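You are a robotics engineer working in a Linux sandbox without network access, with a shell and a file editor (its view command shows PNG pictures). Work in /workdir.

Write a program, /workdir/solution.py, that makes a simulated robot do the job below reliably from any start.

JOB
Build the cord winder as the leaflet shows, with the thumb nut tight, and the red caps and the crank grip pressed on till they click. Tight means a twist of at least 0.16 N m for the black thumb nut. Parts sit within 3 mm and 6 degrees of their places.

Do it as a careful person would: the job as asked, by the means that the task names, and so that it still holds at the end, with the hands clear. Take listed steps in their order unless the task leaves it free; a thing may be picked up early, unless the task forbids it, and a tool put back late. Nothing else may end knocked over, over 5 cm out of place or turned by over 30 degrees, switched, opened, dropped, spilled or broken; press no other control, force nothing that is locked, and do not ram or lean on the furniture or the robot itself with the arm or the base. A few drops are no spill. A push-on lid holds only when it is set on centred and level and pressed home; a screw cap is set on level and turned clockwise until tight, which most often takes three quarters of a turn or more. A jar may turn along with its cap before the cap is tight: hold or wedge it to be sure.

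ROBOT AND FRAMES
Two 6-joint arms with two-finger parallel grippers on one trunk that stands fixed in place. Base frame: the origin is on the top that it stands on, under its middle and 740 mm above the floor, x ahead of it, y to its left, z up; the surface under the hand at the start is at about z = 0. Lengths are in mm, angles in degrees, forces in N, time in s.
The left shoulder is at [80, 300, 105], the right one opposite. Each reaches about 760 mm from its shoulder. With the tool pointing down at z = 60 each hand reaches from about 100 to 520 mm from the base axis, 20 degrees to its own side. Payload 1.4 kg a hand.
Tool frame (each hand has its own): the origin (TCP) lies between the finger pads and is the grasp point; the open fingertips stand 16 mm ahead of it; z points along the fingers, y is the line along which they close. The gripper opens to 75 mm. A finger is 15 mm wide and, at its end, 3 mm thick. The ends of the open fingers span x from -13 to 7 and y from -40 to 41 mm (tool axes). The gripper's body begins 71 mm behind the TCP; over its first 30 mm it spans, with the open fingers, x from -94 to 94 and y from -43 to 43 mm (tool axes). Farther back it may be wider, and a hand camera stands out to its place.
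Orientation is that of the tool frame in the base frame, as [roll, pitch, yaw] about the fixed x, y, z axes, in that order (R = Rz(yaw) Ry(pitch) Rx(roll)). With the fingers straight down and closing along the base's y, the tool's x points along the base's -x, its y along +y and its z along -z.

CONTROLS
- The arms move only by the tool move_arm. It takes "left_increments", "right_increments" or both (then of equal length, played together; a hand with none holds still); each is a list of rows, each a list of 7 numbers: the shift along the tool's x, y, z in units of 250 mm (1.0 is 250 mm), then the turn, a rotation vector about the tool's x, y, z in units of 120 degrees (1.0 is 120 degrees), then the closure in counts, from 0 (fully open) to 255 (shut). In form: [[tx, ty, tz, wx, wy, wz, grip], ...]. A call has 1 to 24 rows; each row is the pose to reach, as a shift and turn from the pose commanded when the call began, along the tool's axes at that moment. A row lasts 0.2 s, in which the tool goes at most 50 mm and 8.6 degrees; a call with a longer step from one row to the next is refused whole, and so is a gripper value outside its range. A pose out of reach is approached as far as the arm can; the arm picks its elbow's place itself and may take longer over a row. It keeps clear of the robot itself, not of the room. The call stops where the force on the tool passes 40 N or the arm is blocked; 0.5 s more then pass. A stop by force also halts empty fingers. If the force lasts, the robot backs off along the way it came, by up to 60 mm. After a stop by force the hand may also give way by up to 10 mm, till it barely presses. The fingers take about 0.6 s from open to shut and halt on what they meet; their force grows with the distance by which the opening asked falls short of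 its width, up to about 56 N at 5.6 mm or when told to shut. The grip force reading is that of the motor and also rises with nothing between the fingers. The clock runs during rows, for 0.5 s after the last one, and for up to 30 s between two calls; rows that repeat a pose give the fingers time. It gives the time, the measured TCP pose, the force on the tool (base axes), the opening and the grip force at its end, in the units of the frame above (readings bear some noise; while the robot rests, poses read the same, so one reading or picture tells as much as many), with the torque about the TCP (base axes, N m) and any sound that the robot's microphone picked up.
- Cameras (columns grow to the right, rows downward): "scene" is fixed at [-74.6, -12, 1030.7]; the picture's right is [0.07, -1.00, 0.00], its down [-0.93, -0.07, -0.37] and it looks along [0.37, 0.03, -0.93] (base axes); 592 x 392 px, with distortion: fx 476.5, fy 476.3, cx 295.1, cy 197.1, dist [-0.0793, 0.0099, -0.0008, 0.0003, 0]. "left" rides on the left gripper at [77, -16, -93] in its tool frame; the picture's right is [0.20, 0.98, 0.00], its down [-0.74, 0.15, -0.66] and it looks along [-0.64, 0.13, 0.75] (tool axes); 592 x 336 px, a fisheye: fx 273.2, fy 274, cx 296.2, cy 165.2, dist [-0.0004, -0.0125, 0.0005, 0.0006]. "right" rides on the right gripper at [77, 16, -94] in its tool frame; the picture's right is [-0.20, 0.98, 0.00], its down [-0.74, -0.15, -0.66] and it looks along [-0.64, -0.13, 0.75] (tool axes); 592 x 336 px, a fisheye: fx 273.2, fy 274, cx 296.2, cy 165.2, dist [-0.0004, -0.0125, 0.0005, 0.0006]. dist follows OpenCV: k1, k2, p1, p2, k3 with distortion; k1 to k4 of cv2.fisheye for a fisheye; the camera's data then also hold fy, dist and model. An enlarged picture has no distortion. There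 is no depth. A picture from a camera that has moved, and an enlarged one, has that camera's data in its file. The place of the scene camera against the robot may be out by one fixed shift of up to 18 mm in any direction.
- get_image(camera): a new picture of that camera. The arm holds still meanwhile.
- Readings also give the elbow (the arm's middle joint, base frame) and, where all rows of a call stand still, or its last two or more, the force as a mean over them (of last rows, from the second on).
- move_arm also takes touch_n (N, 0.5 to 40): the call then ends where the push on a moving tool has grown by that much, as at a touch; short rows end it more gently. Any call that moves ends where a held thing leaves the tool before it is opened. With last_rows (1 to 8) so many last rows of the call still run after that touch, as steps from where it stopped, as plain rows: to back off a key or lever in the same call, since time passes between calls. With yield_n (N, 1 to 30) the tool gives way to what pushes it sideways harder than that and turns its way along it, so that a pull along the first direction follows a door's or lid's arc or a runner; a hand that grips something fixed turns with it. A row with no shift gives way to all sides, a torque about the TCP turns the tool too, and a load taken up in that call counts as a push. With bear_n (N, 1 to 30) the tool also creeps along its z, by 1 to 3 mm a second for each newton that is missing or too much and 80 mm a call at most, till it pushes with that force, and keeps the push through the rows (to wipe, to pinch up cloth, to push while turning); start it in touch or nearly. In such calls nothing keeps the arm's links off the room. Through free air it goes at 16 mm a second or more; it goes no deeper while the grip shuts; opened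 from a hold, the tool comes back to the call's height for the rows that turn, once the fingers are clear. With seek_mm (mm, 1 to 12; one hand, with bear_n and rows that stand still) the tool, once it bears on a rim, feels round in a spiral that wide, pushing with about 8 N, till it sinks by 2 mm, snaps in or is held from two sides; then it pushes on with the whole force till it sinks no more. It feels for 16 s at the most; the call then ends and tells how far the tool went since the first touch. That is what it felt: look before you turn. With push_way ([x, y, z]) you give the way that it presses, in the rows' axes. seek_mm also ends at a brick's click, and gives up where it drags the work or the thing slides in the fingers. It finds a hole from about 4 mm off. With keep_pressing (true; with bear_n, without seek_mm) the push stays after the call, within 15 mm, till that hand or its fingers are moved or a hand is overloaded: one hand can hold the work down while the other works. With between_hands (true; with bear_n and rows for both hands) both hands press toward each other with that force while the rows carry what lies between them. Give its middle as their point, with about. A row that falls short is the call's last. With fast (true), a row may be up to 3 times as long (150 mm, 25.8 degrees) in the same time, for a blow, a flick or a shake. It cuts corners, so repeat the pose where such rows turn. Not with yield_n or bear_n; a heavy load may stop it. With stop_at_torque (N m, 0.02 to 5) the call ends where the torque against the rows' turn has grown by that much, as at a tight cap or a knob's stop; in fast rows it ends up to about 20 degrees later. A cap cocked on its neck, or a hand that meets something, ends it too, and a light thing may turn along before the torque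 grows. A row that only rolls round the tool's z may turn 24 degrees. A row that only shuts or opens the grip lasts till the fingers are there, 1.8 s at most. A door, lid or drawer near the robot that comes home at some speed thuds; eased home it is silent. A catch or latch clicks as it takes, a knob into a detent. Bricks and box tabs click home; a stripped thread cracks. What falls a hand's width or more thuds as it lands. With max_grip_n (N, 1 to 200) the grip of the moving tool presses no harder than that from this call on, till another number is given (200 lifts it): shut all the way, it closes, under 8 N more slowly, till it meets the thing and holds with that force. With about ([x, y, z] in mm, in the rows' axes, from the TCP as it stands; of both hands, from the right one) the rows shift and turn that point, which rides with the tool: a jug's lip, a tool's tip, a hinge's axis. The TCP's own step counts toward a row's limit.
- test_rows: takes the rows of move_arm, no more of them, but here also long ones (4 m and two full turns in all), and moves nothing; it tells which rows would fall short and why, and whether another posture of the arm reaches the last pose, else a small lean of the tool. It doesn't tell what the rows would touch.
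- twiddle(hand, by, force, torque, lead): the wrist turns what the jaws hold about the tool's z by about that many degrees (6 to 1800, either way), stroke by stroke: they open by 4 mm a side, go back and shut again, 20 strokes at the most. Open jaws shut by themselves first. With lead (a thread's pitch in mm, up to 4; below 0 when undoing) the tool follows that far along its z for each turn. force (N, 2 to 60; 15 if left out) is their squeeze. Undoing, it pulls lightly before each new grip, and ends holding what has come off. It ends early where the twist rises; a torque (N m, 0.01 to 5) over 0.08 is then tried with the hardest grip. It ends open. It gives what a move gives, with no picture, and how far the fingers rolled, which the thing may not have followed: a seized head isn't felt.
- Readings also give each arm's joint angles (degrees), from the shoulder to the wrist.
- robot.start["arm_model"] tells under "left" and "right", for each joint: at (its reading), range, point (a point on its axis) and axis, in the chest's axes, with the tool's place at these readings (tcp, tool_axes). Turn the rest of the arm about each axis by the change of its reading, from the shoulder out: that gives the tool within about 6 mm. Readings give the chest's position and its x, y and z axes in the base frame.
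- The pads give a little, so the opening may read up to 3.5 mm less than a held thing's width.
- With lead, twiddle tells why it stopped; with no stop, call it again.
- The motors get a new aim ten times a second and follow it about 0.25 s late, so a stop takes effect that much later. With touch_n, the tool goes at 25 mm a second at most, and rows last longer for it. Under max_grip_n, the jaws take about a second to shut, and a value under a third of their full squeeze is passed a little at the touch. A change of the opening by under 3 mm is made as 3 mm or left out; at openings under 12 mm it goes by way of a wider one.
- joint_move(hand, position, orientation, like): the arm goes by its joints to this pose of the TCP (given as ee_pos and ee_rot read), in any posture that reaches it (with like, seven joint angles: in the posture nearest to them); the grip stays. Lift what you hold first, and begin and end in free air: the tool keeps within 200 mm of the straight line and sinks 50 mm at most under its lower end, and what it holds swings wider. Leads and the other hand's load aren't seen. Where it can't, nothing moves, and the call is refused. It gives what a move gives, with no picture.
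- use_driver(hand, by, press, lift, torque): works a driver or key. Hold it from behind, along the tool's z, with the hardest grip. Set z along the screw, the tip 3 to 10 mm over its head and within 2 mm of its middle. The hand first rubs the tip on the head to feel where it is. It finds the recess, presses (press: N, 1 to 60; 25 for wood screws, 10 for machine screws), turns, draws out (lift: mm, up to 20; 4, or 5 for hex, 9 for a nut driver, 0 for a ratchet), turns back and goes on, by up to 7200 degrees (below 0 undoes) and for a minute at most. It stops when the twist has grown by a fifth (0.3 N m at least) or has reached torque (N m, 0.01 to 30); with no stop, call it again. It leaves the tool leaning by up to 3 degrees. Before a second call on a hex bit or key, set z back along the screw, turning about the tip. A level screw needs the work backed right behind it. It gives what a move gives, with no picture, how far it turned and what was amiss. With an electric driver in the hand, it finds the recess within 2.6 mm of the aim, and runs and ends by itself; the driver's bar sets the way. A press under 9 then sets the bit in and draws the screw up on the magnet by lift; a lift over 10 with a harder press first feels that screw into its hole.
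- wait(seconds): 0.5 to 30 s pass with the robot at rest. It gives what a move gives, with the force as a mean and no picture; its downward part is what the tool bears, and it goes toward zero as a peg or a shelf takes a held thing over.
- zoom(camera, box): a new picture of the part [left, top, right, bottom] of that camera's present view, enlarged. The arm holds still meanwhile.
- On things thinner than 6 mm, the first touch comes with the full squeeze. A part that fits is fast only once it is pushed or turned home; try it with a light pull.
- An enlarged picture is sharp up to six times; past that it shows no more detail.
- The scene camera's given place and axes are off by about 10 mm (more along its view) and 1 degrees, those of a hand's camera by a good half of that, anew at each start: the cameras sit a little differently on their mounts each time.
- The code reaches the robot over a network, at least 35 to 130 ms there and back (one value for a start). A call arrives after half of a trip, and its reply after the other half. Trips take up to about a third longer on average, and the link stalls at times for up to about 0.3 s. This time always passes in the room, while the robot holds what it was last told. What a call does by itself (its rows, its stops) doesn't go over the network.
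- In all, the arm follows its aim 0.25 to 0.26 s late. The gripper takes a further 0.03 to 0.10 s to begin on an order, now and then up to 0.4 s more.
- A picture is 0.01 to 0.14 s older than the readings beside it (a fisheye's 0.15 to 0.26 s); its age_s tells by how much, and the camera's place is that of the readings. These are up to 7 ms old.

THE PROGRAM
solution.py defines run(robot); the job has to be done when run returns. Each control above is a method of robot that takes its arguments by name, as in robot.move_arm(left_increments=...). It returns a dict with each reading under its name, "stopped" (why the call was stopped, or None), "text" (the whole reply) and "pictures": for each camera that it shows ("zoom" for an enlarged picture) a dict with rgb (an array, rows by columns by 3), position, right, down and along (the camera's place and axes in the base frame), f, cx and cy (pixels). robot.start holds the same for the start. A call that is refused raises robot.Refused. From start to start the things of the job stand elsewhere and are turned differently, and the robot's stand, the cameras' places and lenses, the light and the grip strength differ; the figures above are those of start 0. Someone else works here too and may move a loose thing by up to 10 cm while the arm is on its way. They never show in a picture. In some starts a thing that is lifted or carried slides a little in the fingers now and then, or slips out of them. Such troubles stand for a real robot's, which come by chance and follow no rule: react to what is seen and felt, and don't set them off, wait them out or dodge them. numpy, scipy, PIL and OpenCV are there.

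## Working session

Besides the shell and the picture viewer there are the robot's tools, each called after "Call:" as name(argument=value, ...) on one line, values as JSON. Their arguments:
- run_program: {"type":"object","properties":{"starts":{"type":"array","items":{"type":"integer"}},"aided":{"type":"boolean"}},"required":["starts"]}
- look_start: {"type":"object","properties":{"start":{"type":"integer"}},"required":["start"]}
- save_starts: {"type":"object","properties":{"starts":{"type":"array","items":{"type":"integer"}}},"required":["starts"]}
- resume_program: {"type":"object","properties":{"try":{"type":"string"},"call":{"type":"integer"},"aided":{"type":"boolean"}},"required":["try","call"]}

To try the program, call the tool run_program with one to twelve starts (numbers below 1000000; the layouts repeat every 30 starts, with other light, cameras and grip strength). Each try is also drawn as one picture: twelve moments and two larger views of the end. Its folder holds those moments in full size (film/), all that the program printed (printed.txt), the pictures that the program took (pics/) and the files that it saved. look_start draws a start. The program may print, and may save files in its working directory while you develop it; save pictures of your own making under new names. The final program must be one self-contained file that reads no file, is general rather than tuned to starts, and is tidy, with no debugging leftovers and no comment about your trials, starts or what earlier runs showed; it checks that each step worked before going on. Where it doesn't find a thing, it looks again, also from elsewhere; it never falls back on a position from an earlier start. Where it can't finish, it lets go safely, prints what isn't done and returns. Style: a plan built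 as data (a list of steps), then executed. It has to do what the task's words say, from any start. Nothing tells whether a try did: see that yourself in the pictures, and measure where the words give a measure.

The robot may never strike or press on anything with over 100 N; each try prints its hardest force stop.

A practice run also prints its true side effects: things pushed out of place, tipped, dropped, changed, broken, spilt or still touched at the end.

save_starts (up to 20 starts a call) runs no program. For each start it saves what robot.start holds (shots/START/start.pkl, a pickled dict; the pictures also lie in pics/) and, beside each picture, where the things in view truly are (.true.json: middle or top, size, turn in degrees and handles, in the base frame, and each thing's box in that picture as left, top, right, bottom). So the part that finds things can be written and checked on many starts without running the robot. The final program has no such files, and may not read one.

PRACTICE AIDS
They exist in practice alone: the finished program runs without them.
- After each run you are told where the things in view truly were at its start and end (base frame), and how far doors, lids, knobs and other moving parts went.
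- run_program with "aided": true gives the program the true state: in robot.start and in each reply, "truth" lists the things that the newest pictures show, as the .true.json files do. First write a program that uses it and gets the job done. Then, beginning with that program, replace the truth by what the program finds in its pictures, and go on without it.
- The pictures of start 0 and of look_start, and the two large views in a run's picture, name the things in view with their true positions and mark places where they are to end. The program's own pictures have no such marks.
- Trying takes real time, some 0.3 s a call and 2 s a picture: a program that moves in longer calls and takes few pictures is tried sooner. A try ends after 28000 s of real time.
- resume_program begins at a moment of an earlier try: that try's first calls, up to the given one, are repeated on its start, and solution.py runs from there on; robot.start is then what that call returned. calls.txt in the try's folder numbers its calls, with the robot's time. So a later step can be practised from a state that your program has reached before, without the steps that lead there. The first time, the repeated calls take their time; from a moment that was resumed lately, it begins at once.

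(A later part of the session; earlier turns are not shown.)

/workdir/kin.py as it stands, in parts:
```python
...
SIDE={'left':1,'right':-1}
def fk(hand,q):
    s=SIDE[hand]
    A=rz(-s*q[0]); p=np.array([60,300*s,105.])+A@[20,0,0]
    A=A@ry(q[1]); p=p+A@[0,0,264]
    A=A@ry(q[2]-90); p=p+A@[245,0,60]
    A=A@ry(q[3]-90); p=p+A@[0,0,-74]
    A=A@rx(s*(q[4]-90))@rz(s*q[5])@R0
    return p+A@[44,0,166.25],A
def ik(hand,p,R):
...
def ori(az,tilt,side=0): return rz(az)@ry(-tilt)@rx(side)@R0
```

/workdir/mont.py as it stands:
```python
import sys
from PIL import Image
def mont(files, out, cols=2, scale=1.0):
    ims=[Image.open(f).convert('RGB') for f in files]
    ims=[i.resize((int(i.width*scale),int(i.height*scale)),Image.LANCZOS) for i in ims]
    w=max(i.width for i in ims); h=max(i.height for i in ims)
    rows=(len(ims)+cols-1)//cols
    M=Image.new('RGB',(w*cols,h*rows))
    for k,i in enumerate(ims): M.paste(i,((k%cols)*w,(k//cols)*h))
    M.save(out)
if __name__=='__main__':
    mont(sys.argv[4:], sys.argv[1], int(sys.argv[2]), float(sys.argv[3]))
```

```bash
cd /workdir; cat kin.py > explib.py; cat >> explib.py <<'EOF'
import pickle, time, cv2
np.set_printoptions(precision=1,suppress=True,linewidth=200)
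def R_of(rpy): return Rot.from_euler('xyz', rpy, degrees=True).as_matrix()
LOG=[]
LO=np.array([-140,-80,5,-85,5,-115]); HI=np.array([165,110,170,86,175,115])
class Arm:
    def __init__(s, robot, name):
        s.robot, s.name = robot, name
        s.last = robot.start
        s.p, s.R = s.read(); s.grip=0
        c=robot.start['pictures'].get(name)
        if c is not None:
            s.lens=c
            s.cp=s.R.T@(c['position']-s.p); s.cR=s.R.T@np.array([c['right'],c['down'],c['along']]).T
    def read(s):
        return np.array(s.last[s.name+'_ee_pos']), R_of(s.last[s.name+'_ee_rot'])
    def q(s): return np.delete(s.last[s.name+'_joint angles'],2)
    def send(s, poses, grip=None, quiet=False, **kw):
        grip = s.grip if grip is None else grip
        s.grip=grip
        while poses:
            part,poses=poses[:24],poses[24:]
            rows=[[float(v) for v in (*(s.R.T@(p-s.p)/250), *(Rot.from_matrix(s.R.T@R).as_rotvec(degrees=True)/120), grip)] for p,R in part]
            t=time.time()
            r = s.robot.move_arm(**{s.name+'_increments': rows}, **kw)
            s.p,s.R=part[-1]; s.last=r
            LOG.append(dict(kind='move',hand=s.name,cmd=(s.p,s.R),kw=kw,read={k:v for k,v in r.items() if k!='pictures'}))
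            if not quiet: s.show(r,t)
        return r
    def show(s,r,t):
        q,Q=s.read()
        extra=[l for l in r['text'].split('\n') if not l.startswith(('left_','right_','t:','chest','left joints allow','right joints allow'))]
        print(s.name,'cmd',s.p,'err',q-s.p,'rot',Rot.from_matrix(Q@s.R.T).as_rotvec(degrees=True),'dq',s.q()-ik(s.name,s.p,s.R),'F',r[s.name+'_force'],'w',r[s.name+'_width'],r['stopped'],'t',r['t'],'%.2fs'%(time.time()-t),extra)
    def jgo(s, p, R, grip=None, hold=1, **kw):
        q0=ik(s.name,s.p,s.R); q1=ik(s.name,p,R)
        assert np.all(q1>LO) and np.all(q1<HI), (p,q1)
        n=1
        while True:
            P=[fk(s.name,q0+(q1-q0)*k/n) for k in range(n+1)]
            if all(np.linalg.norm(a[0]-b[0])<40 and Rot.from_matrix(a[1].T@b[1]).magnitude()<np.radians(8) for a,b in zip(P,P[1:])): break
            n+=1
        return s.send(P[1:]+[P[-1]]*hold,grip,**kw)
    def go(s, p, R=None, grip=None, step=30, hold=1, **kw):
        R = s.R if R is None else R
        p=np.array(p,float); w=Rot.from_matrix(s.R.T@R).as_rotvec()
        n=max(1,int(np.ceil(max(np.linalg.norm(p-s.p)/step, np.degrees(np.linalg.norm(w))/8))))
        P=[(s.p+(p-s.p)*k/n, s.R@Rot.from_rotvec(w*k/n).as_matrix()) for k in range(1,n+1)]
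        return s.send(P+[P[-1]]*hold,grip,**kw)
    def pic(s, box=None, cam=None, tag=''):
        cam = cam or s.name
        r = s.robot.get_image(camera=cam) if box is None else s.robot.zoom(camera=cam, box=[float(b) for b in box])
        p = list(r['pictures'].values())[0]
        LOG.append(dict(kind='pic',tag=tag, hand=cam, box=box, pic=p, read={k:v for k,v in s.last.items() if k not in('pictures',)}))
        return p
    def look(s, P, half, tag=''):
        p,R=s.read(); v=(R@s.cR).T@(np.array(P)-p-R@s.cp)
        c=s.lens; K=np.array([[c['f'],0,c['cx']],[0,c['fy'],c['cy']],[0,0,1]])
        u=cv2.fisheye.projectPoints(v.reshape(1,1,3),np.zeros(3),np.zeros(3),K,np.array(c['dist']))[0].ravel()
        box=[max(0,u[0]-half),max(0,u[1]-half),min(592,u[0]+half),min(336,u[1]+half)]
        if box[2]-box[0]<20 or box[3]-box[1]<20: print('off',u); return None
        return s.pic(box,tag=tag)
def scene_zoom(robot,P,halfmm,tag=''):
    c=robot.start['pictures']['scene']; v=np.array([c['right'],c['down'],c['along']])@(np.array(P)-c['position'])
    K=np.array([[c['f'],0,c['cx']],[0,c['fy'],c['cy']],[0,0,1]])
    u=cv2.projectPoints(v.reshape(1,1,3),np.zeros(3),np.zeros(3),K,np.array(c['dist'],float))[0].ravel()
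    h=halfmm*c['f']/v[2]
    box=[float(x) for x in (max(0,u[0]-h),max(0,u[1]-h*.66),min(592,u[0]+h),min(392,u[1]+h*.66))]
    p=robot.zoom(camera='scene',box=box)['pictures']['zoom']
    LOG.append(dict(kind='pic',tag=tag,hand='scene',box=box,pic=p))
def save(): pickle.dump(LOG,open('log.pkl','wb'))
EOF
cat explib.py > solution.py; cat >> solution.py <<'EOF'
def run(robot):
    try: body(robot)
    finally: save()
def body(robot):
    L,R=Arm(robot,'left'),Arm(robot,'right')
    scene_zoom(robot,[410,296,190],150,'hand')
    L.jgo([400,300,170],ori(0,25)); R.jgo([400,-300,170],ori(0,25))
    rng=np.random.default_rng(1)
    B=np.array([340,-20,20.])
    for A in (L,R):
        s=SIDE[A.name]; n=0
        while n<22:
            az=rng.uniform(-110,110); tilt=rng.uniform(-20,30)
            Rt=ori(az,tilt,rng.uniform(-4,4))
            p=np.array([rng.uniform(230,450),s*rng.uniform(-40,220),rng.uniform(170,230)])
            q=ik(A.name,p,Rt)
            if not(np.all(q>LO+3) and np.all(q<HI-3)): continue
            c=p+Rt@A.cp; v=(Rt@A.cR).T@(B-c)
            if abs(np.degrees(np.arctan2(v[1],v[2])))>28 or abs(np.degrees(np.arctan2(v[0],v[2])))>35: continue
            if (p-Rt@[44,0,200])[0]>480: continue
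            q0=ik(A.name,A.p,A.R)
            if min(fk(A.name,q0+(q-q0)*k/10)[0][2] for k in range(11))<168: continue
            A.jgo(p,Rt); A.look(B,150,'base'); n+=1
        A.jgo([400,s*300,200],ori(0,25))
EOF
python3 - <<'EOF'
exec(open('solution.py').read())
print(ik('left',[400,300,170],ori(0,25)))
EOF
```

```text
[-0.   1.9 93.3 59.8 90.   0. ]
```

Call:
run_program(starts=[0,7])

```text
start 0: the program ran to its end; ended at 87 s after 93 calls; force stops 0; side effects: none; picture: runs/004_start0/film.png
truly, at the start (base frame, mm): orange disc middle [220.0, 218.0, 16.0], turned -95.0 degrees; yellow disc middle [274.0, -310.0, 14.0], turned -92.0 degrees; white ring middle [504.0, 40.0, 5.0], turned -77.0 degrees; white ring middle [461.0, -28.0, 5.0], turned -55.0 degrees; blue peg middle [336.0, 276.0, 31.0], turned -78.0 degrees; blue peg middle [398.0, 213.0, 31.0], turned -121.0 degrees; blue peg middle [463.0, 133.0, 31.0], turned -80.0 degrees; blue peg middle [529.0, 298.0, 31.0], turned -121.0 degrees; blue peg middle [468.0, 241.0, 31.0], turned -53.0 degrees; blue peg middle [410.0, 148.0, 31.0], turned -58.0 degrees; grey roller middle [446.0, -265.0, 15.0], turned -83.0 degrees; grey roller middle [469.0, -324.0, 15.0], turned -93.0 degrees; black thumb nut middle [450.0, -116.0, 9.0], turned -111.0 degrees; green crank grip middle [506.0, -93.0, 20.0], turned -108.0 degrees; red cap middle [415.0, -338.0, 8.0], turned -60.0 degrees; red cap middle [530.0, -189.0, 8.0], turned -108.0 degrees
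truly, at the end (base frame, mm): orange disc middle [220.0, 218.0, 16.0], turned -95.0 degrees; yellow disc middle [274.0, -310.0, 14.0], turned -92.0 degrees; white ring middle [504.0, 40.0, 5.0], turned -77.0 degrees; white ring middle [461.0, -28.0, 5.0], turned -55.0 degrees; blue peg middle [336.0, 276.0, 31.0], turned -78.0 degrees; blue peg middle [398.0, 213.0, 31.0], turned -121.0 degrees; blue peg middle [463.0, 133.0, 31.0], turned -80.0 degrees; blue peg middle [529.0, 298.0, 31.0], turned -121.0 degrees; blue peg middle [468.0, 241.0, 31.0], turned -53.0 degrees; blue peg middle [410.0, 148.0, 31.0], turned -58.0 degrees; grey roller middle [446.0, -265.0, 15.0], turned -83.0 degrees; grey roller middle [469.0, -324.0, 15.0], turned -93.0 degrees; black thumb nut middle [450.0, -116.0, 9.0], turned -111.0 degrees; green crank grip middle [506.0, -93.0, 20.0], turned -108.0 degrees; red cap middle [415.0, -338.0, 8.0], turned -60.0 degrees; red cap middle [530.0, -189.0, 8.0], turned -108.0 degrees
one t 62.0 0.68s []
right cmd [ 310.  -148.2  177.7] err [-1.1 -0.1 -1.2] rot [ 0.1 -0.4 -0.2] dq [ 0.2 -0.6  0.9 -0.6  0.3  0.4] F [-3.2, -1.0, -3.1] w 75.0 None t 63.4 0.61s []
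right cmd [290.6 -78.4 226.2] err [ 0.7 -1.7 -0.9] rot [ 0.1 -0.1 -0.3] dq [-0.4 -0.3  0.7 -0.5 -0.  -0. ] F [0.4, -1.5, -1.2] w 75.0 None t 65.2 0.79s []
right cmd [ 285.5 -175.6  219.4] err [2.3 0.9 0. ] rot [-0.2 -0.1 -0.3] dq [ 0.2  0.4 -0.3 -0.3  0.4  0.4] F [1.3, 1.5, 1.9] w 75.0 None t 66.6 0.61s []
right cmd [ 295.2 -155.5  198.9] err [-0.1 -2.   2.8] rot [-0.1 -0.5 -0.4] dq [-0.2 -0.4 -0.3  0.3  0.3  0.1] F [0.6, -0.1, 0.3] w 75.0 None t 67.6 0.46s []
right cmd [ 256.  -121.2  198.2] err [-0.7 -0.1 -1.5] rot [0.2 0.  0.3] dq [-0.1 -0.4  0.7 -0.5 -0.3 -0.2] F [0.2, -1.2, -1.8] w 75.0 None t 70.0 1.02s []
right cmd [273.1 -37.6 179.5] err [-4.4 -2.5  0.9] rot [0.  0.6 0.3] dq [ 0.1 -0.6  0.5  0.5 -0.4 -0. ] F [-0.3, -3.4, -2.0] w 75.0 None t 71.6 0.70s []
right cmd [ 301.1 -182.8  209.2] err [3.5 1.  0.4] rot [-0.4 -0.3 -0.2] dq [ 0.2  0.7 -0.7  0.   0.5  0.2] F [2.0, 2.6, 1.9] w 75.0 None t 73.5 0.78s []
right cmd [ 248.3 -121.2  208.4] err [ 0.5  3.4 -1. ] rot [0.1 0.6 0.4] dq [ 0.   0.8 -0.4 -0.  -0.6 -0.1] F [1.3, 1.0, 3.9] w 75.0 None t 74.8 0.60s []
right cmd [ 244.9 -128.4  174. ] err [-2.4  1.3  0.9] rot [0.2 0.4 0.4] dq [ 0.3  0.  -0.3  0.5 -0.3  0.1] F [0.0, -0.1, 0.3] w 75.0 None t 76.0 0.53s []
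right cmd [ 293.4 -186.2  206.1] err [-1.4  2.  -1.5] rot [-0.1 -0.1 -0.4] dq [ 0.7 -0.4  0.6 -0.5  0.6  1. ] F [-1.7, 0.1, -3.4] w 75.0 None t 77.9 0.76s []
right cmd [235.8 -99.  227.6] err [-0.8  1.8 -1.3] rot [0.1 0.3 0.2] dq [ 0.2  0.1  0.2 -0.3 -0.2  0.2] F [-0.8, -2.1, -2.7] w 75.0 None t 79.3 0.63s []
right cmd [ 266.2 -169.   204.9] err [-0.6  0.8 -0.2] rot [-0.4  0.1 -0.2] dq [ 0.5  0.1 -0.2  0.   0.5  0.6] F [1.8, 1.6, 2.4] w 75.0 None t 80.9 0.72s []
right cmd [ 237.2 -159.4  197.5] err [-0.7 -0.7  1. ] rot [0.1 0.5 0.3] dq [-0.5  0.2 -0.4  0.5 -0.7 -0.5] F [0.4, 0.2, 0.8] w 75.0 None t 82.5 0.72s []
right cmd [ 317.6 -152.5  197.1] err [-2.  -2.4  0.4] rot [-0.3  0.1 -0.4] dq [-0.2 -0.4  0.2  0.4  0.2  0.2] F [-1.9, -0.3, -2.3] w 75.0 None t 83.9 0.64s []
right cmd [ 330.7 -175.3  171.4] err [-1.  -1.5  4.9] rot [-0.1 -0.3 -0.4] dq [-0.1 -0.3 -0.8  0.8  0.3  0.2] F [0.2, -0.3, 1.1] w 75.0 None t 84.9 0.44s []
right cmd [ 400. -300.  200.] err [-4.   2.8 -1.9] rot [0.3 0.5 0.6] dq [ 0.3 -0.5  0.9  0.2 -0.4 -0.2] F [-2.4, 0.1, -0.8] w 75.0 None t 87.3 1.09s []

start 7: the program ran to its end; ended at 92 s after 93 calls; force stops 0; side effects: none; picture: runs/004_start7/film.png
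truly, at the start (base frame, mm): orange disc middle [230.0, 218.0, 16.0], turned -119.0 degrees; yellow disc middle [254.0, -323.0, 14.0], turned -57.0 degrees; white ring middle [463.0, 82.0, 5.0], turned -100.0 degrees; white ring middle [438.0, 28.0, 5.0], turned -69.0 degrees; blue peg middle [382.0, 240.0, 31.0], turned -80.0 degrees; blue peg middle [377.0, 185.0, 31.0], turned -121.0 degrees; blue peg middle [366.0, 125.0, 31.0], turned -86.0 degrees; blue peg middle [550.0, 237.0, 31.0], turned -79.0 degrees; blue peg middle [508.0, 226.0, 31.0], turned -86.0 degrees; blue peg middle [450.0, 133.0, 31.0], turned -91.0 degrees; grey roller middle [406.0, -243.0, 15.0], turned -126.0 degrees; grey roller middle [438.0, -314.0, 15.0], turned -113.0 degrees; black thumb nut middle [480.0, -76.0, 9.0], turned -100.0 degrees; green crank grip middle [464.0, -126.0, 20.0], turned -90.0 degrees; red cap middle [480.0, -244.0, 8.0], turned -58.0 degrees; red cap middle [385.0, -305.0, 8.0], turned -105.0 degrees
truly, at the end (base frame, mm): orange disc middle [230.0, 218.0, 16.0], turned -119.0 degrees; yellow disc middle [254.0, -323.0, 14.0], turned -57.0 degrees; white ring middle [463.0, 82.0, 5.0], turned -100.0 degrees; white ring middle [438.0, 28.0, 5.0], turned -69.0 degrees; blue peg middle [382.0, 240.0, 31.0], turned -80.0 degrees; blue peg middle [377.0, 185.0, 31.0], turned -121.0 degrees; blue peg middle [366.0, 125.0, 31.0], turned -86.0 degrees; blue peg middle [550.0, 237.0, 31.0], turned -79.0 degrees; blue peg middle [508.0, 226.0, 31.0], turned -86.0 degrees; blue peg middle [450.0, 133.0, 31.0], turned -91.0 degrees; grey roller middle [406.0, -243.0, 15.0], turned -126.0 degrees; grey roller middle [438.0, -314.0, 15.0], turned -113.0 degrees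; black thumb nut middle [480.0, -76.0, 9.0], turned -100.0 degrees; green crank grip middle [464.0, -126.0, 20.0], turned -90.0 degrees; red cap middle [480.0, -244.0, 8.0], turned -58.0 degrees; red cap middle [385.0, -305.0, 8.0], turned -105.0 degrees
ht cmd [ 310.  -148.2  177.7] err [-2.1 -1.  -1.4] rot [ 0.  -0.5 -0.3] dq [ 0.2 -1.   1.5 -0.9  0.4  0.5] F [-2.3, -1.3, -2.6] w 75.1 None t 66.9 0.63s []
right cmd [290.6 -78.4 226.2] err [ 1.1 -0.4 -1.4] rot [-0.3 -0.1 -0.4] dq [-0.1  0.1  0.2 -0.2  0.4  0.2] F [-1.9, -1.1, -3.0] w 75.1 None t 68.8 0.81s []
right cmd [ 285.5 -175.6  219.4] err [ 2.7  0.2 -1.1] rot [-0.2 -0.5 -0.2] dq [ 0.1  0.1  0.2 -0.8  0.4  0.1] F [1.7, 0.9, 2.7] w 75.1 None t 70.3 0.63s []
right cmd [ 295.2 -155.5  198.9] err [-0.6 -2.4  1.3] rot [-0.3 -0.5 -0.1] dq [-0.2 -0.5  0.1  0.2  0.4 -0.3] F [0.5, -1.0, 0.9] w 75.1 None t 71.5 0.51s []
right cmd [ 256.  -121.2  198.2] err [-1.6 -0.2 -0.5] rot [ 0.4 -0.1  0.2] dq [ 0.  -0.7  0.8 -0.5 -0.3 -0. ] F [-1.4, -0.9, -1.9] w 75.1 None t 74.0 1.10s []
right cmd [273.1 -37.6 179.5] err [-3.8 -3.4 -1. ] rot [-0.3  0.4  0.2] dq [ 0.  -0.7  1.   0.2 -0.1 -0. ] F [-0.7, -1.8, -1.7] w 75.1 None t 75.7 0.73s []
right cmd [ 301.1 -182.8  209.2] err [ 3.3  1.1 -1.2] rot [-0.2 -0.4 -0. ] dq [ 0.1  0.4 -0.  -0.6  0.4  0.1] F [0.6, -0.4, 0.1] w 75.1 None t 77.6 0.81s []
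right cmd [ 248.3 -121.2  208.4] err [-0.6  1.1  0.2] rot [-0.   0.5  0.2] dq [-0.1  0.4 -0.4  0.4 -0.5 -0.1] F [0.7, 0.4, 2.0] w 75.1 None t 79.1 0.58s []
right cmd [ 244.9 -128.4  174. ] err [-1.4 -0.1  0.5] rot [0.1 0.6 0.6] dq [-0.2  0.  -0.2  0.4 -0.8 -0.5] F [0.1, 1.9, 1.9] w 75.1 None t 80.4 0.56s []
right cmd [ 293.4 -186.2  206.1] err [-0.8 -1.9 -2.6] rot [-0.3 -0.4 -0.4] dq [ 0.  -0.7  1.1 -0.7  0.6  0.2] F [-1.4, 0.1, -1.9] w 75.1 None t 82.3 0.80s []
right cmd [235.8 -99.  227.6] err [ 0.1  0.1 -1.5] rot [ 0.1 -0.   0.2] dq [-0.1 -0.3  0.7 -0.5 -0.2 -0.2] F [-1.4, -2.5, -2.7] w 75.1 None t 83.8 0.66s []
right cmd [ 266.2 -169.   204.9] err [-1.4 -1.1 -0.6] rot [-0.4  0.2 -0.3] dq [ 0.1 -0.2  0.2  0.1  0.4  0.4] F [1.3, -0.5, 2.2] w 75.1 None t 85.5 0.74s []
right cmd [ 237.2 -159.4  197.5] err [-1.2  0.2  0.3] rot [0.3 0.5 0.2] dq [-0.3  0.1 -0.1  0.3 -0.7 -0.2] F [1.0, 0.8, 1.8] w 75.1 None t 87.3 0.71s []
right cmd [ 317.6 -152.5  197.1] err [-4.7 -2.8 -1.4] rot [-0.3  0.3 -0.2] dq [ 0.  -0.9  1.1  0.2  0.1  0.2] F [-2.3, 0.4, -2.7] w 75.1 None t 88.8 0.73s []
right cmd [ 330.7 -175.3  171.4] err [-1.5 -1.5  3.6] rot [-0.1 -0.5 -0.2] dq [-0.1 -0.7 -0.1  0.3  0.2  0. ] F [0.4, 0.4, 1.8] w 75.1 None t 89.9 0.55s []
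right cmd [ 400. -300.  200.] err [-3.8  2.8 -1.6] rot [-0.   0.2  0.6] dq [ 0.4 -0.6  1.  -0.1 -0.1 -0.1] F [-2.3, -0.5, -1.5] w 75.1 None t 92.4 1.13s []
```

```bash
cd /workdir; python3 - <<'EOF'
import pickle, numpy as np
from PIL import Image
L=[e for e in pickle.load(open('runs/004_start0/log.pkl','rb')) if e['kind']=='pic']
M=Image.new('RGB',(4*400,3*400))
for k,e in enumerate(L[1::4][:12]):
    M.paste(Image.fromarray(e['pic']['rgb']).resize((400,400),Image.LANCZOS),((k%4)*400,(k//4)*400))
M.save('tmp/a.png')
L=[e for e in pickle.load(open('runs/004_start7/log.pkl','rb')) if e['kind']=='pic']
Image.fromarray(L[0]['pic']['rgb']).resize((1184,786),Image.LANCZOS).save('tmp/b.png')
EOF
```

```text
(no output)
```

View /workdir/tmp/a.png

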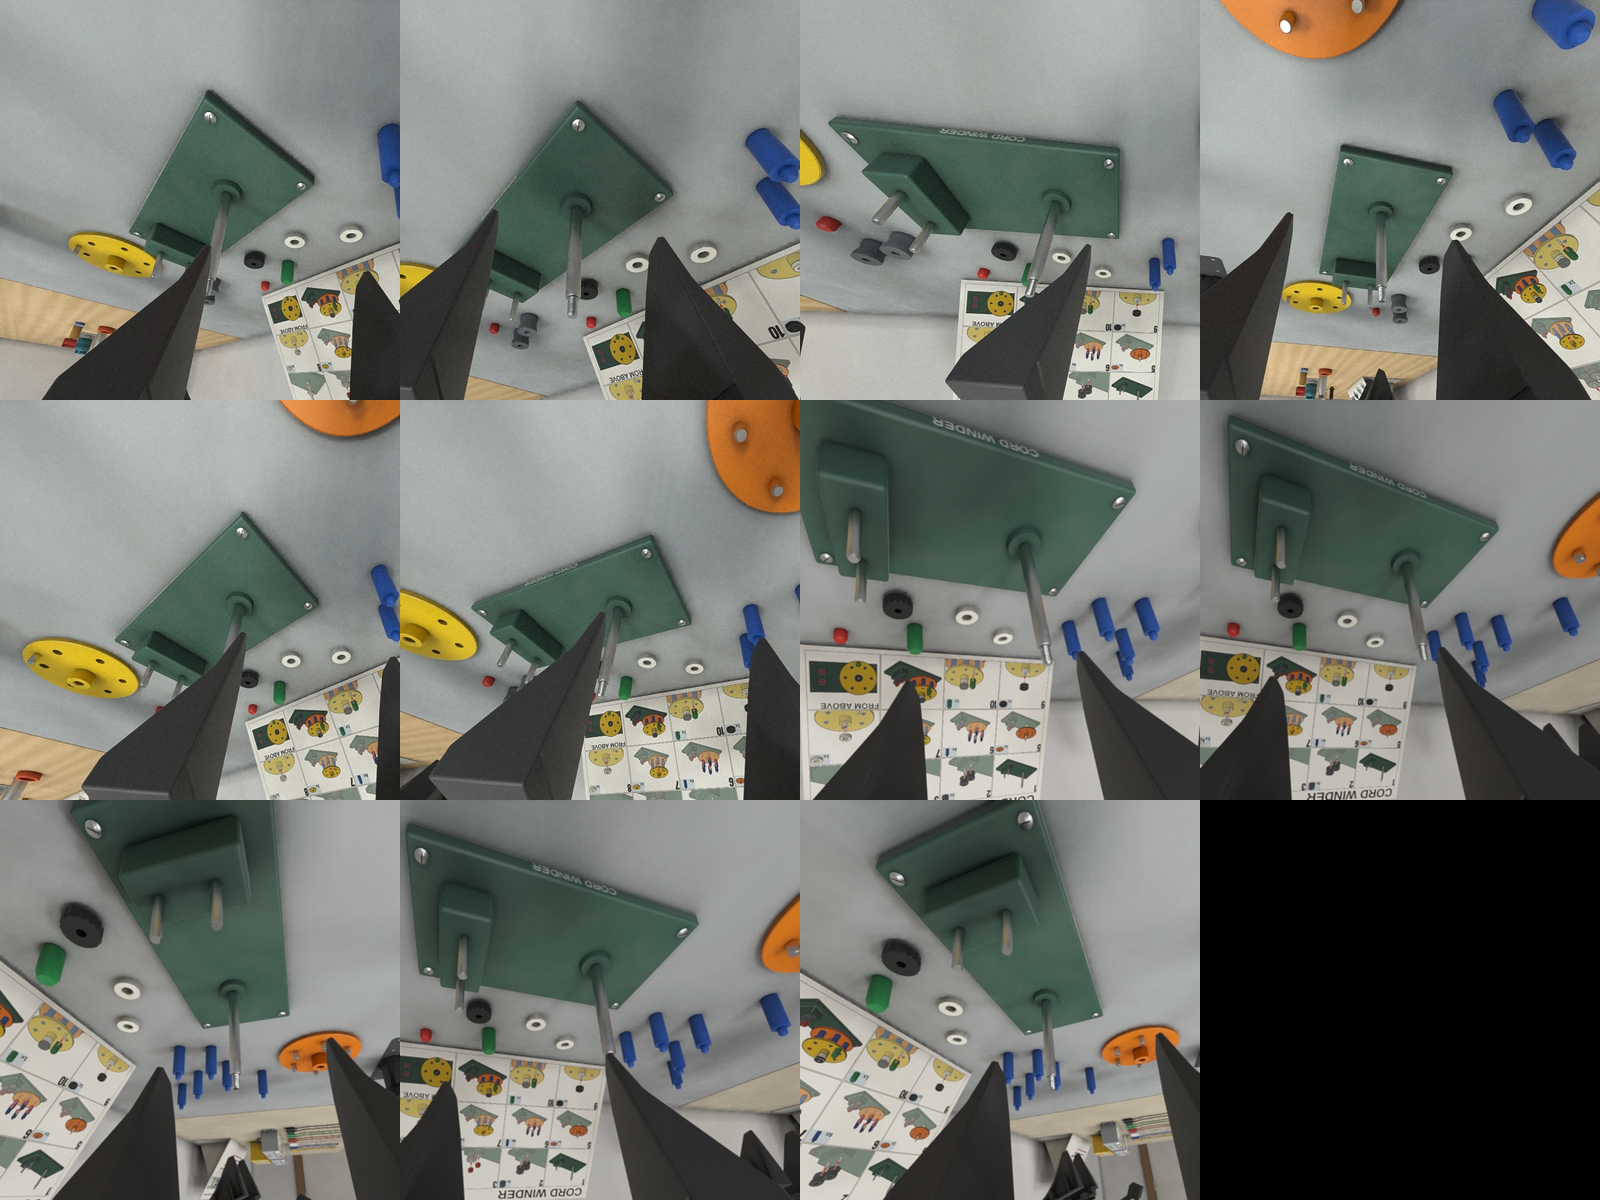

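View /workdir/tmp/b.png

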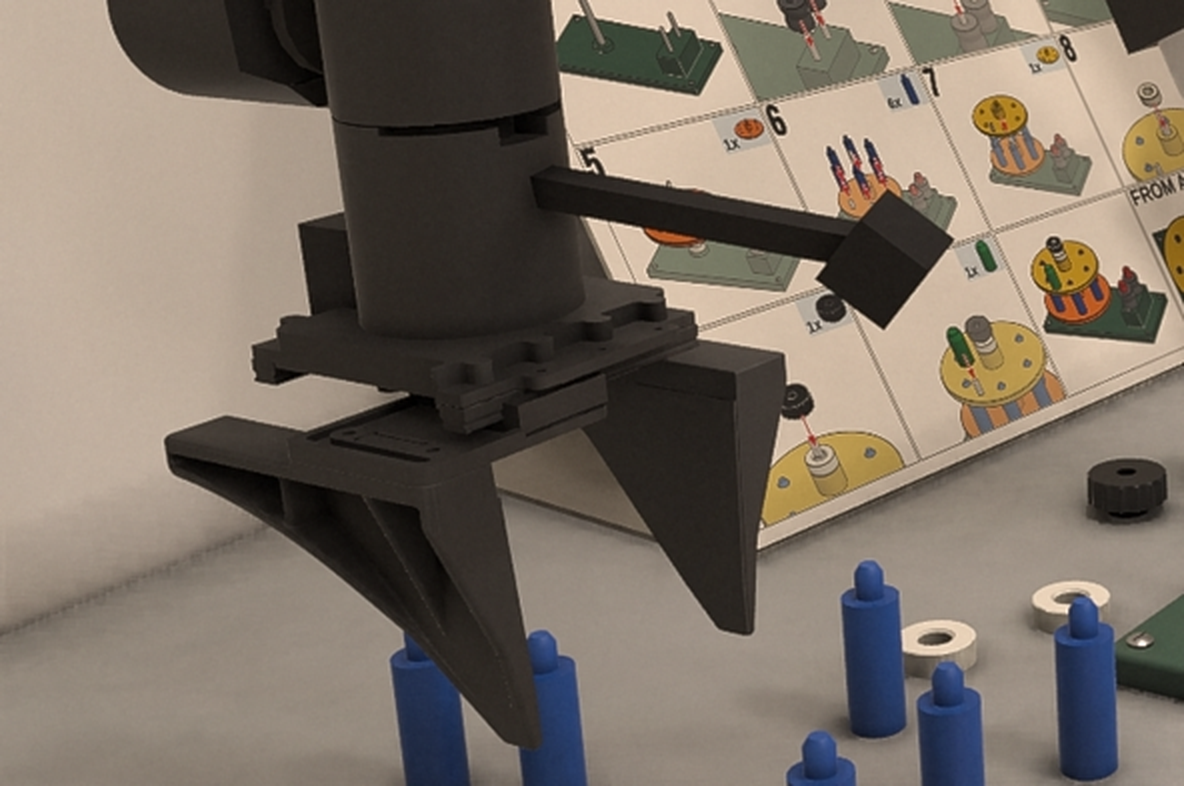

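```bash
cd /workdir; python3 - <<'EOF'
import json, numpy as np, pickle
np.set_printoptions(precision=1,suppress=True,linewidth=200)
c=json.load(open('runs/001_start0/pics/006_zoom.json'))
def hit(u,v,z):
    u,v=(u+.5)/1.2-.5,(v+.5)/1.2-.5
    d=np.array(c['along'])+np.array(c['right'])*(u-c['cx'])/c['f']+np.array(c['down'])*(v-c['cy'])/c['f']
    o=np.array(c['position']); return o+d*(z-o[2])/d[2]
for n,u,v,z in (('s',70,135,13),('s',640,168,13),('s',50,381,13),('s',642,417,13),('c',48,115,12),('c',664,150,12),('c',23,403,12),('c',666,441,12),('boss',216,262,16),('top',223,141,130),('p',585,170,80),('p',585,272,80),('pb',569,208,40),('pb',569,308,40),('b',517,162,40),('b',618,167,40),('b',514,352,40),('b',617,358,40),('ring',250,1203-942,10)):
    print(n,hit(u,v,z))
L=[e for e in pickle.load(open('runs/004_start0/log.pkl','rb')) if e['kind']=='pic']
for k in (9,25): 
    im=L[k]['pic']['rgb']
    from PIL import Image
    Image.fromarray(im).resize((888,888),Image.LANCZOS).save(f'tmp/v{k}.png')
EOF
python3 mont.py tmp/a.png 2 1 tmp/v9.png tmp/v25.png
```

```text
s [359.8  47.2  13. ]
s [ 361.6 -195.6   13. ]
s [249.5  46.6  13. ]
s [ 251.1 -196.3   13. ]
c [368.9  57.4  12. ]
c [ 371.1 -206.    12. ]
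c [239.6  56.9  12. ]
c [ 241.9 -206.2   12. ]
boss [305.3 -18.4  16. ]
top [311.5 -17.4 130. ]
p [ 330.5 -161.8   80. ]
p [ 287.3 -162.    80. ]
pb [ 330.2 -161.6   40. ]
pb [ 286.5 -162.    40. ]
b [ 349.2 -140.    40. ]
b [ 349.9 -181.7   40. ]
b [ 266.2 -140.1   40. ]
b [ 266.5 -181.4   40. ]
ring [309.  -32.7  10. ]
```

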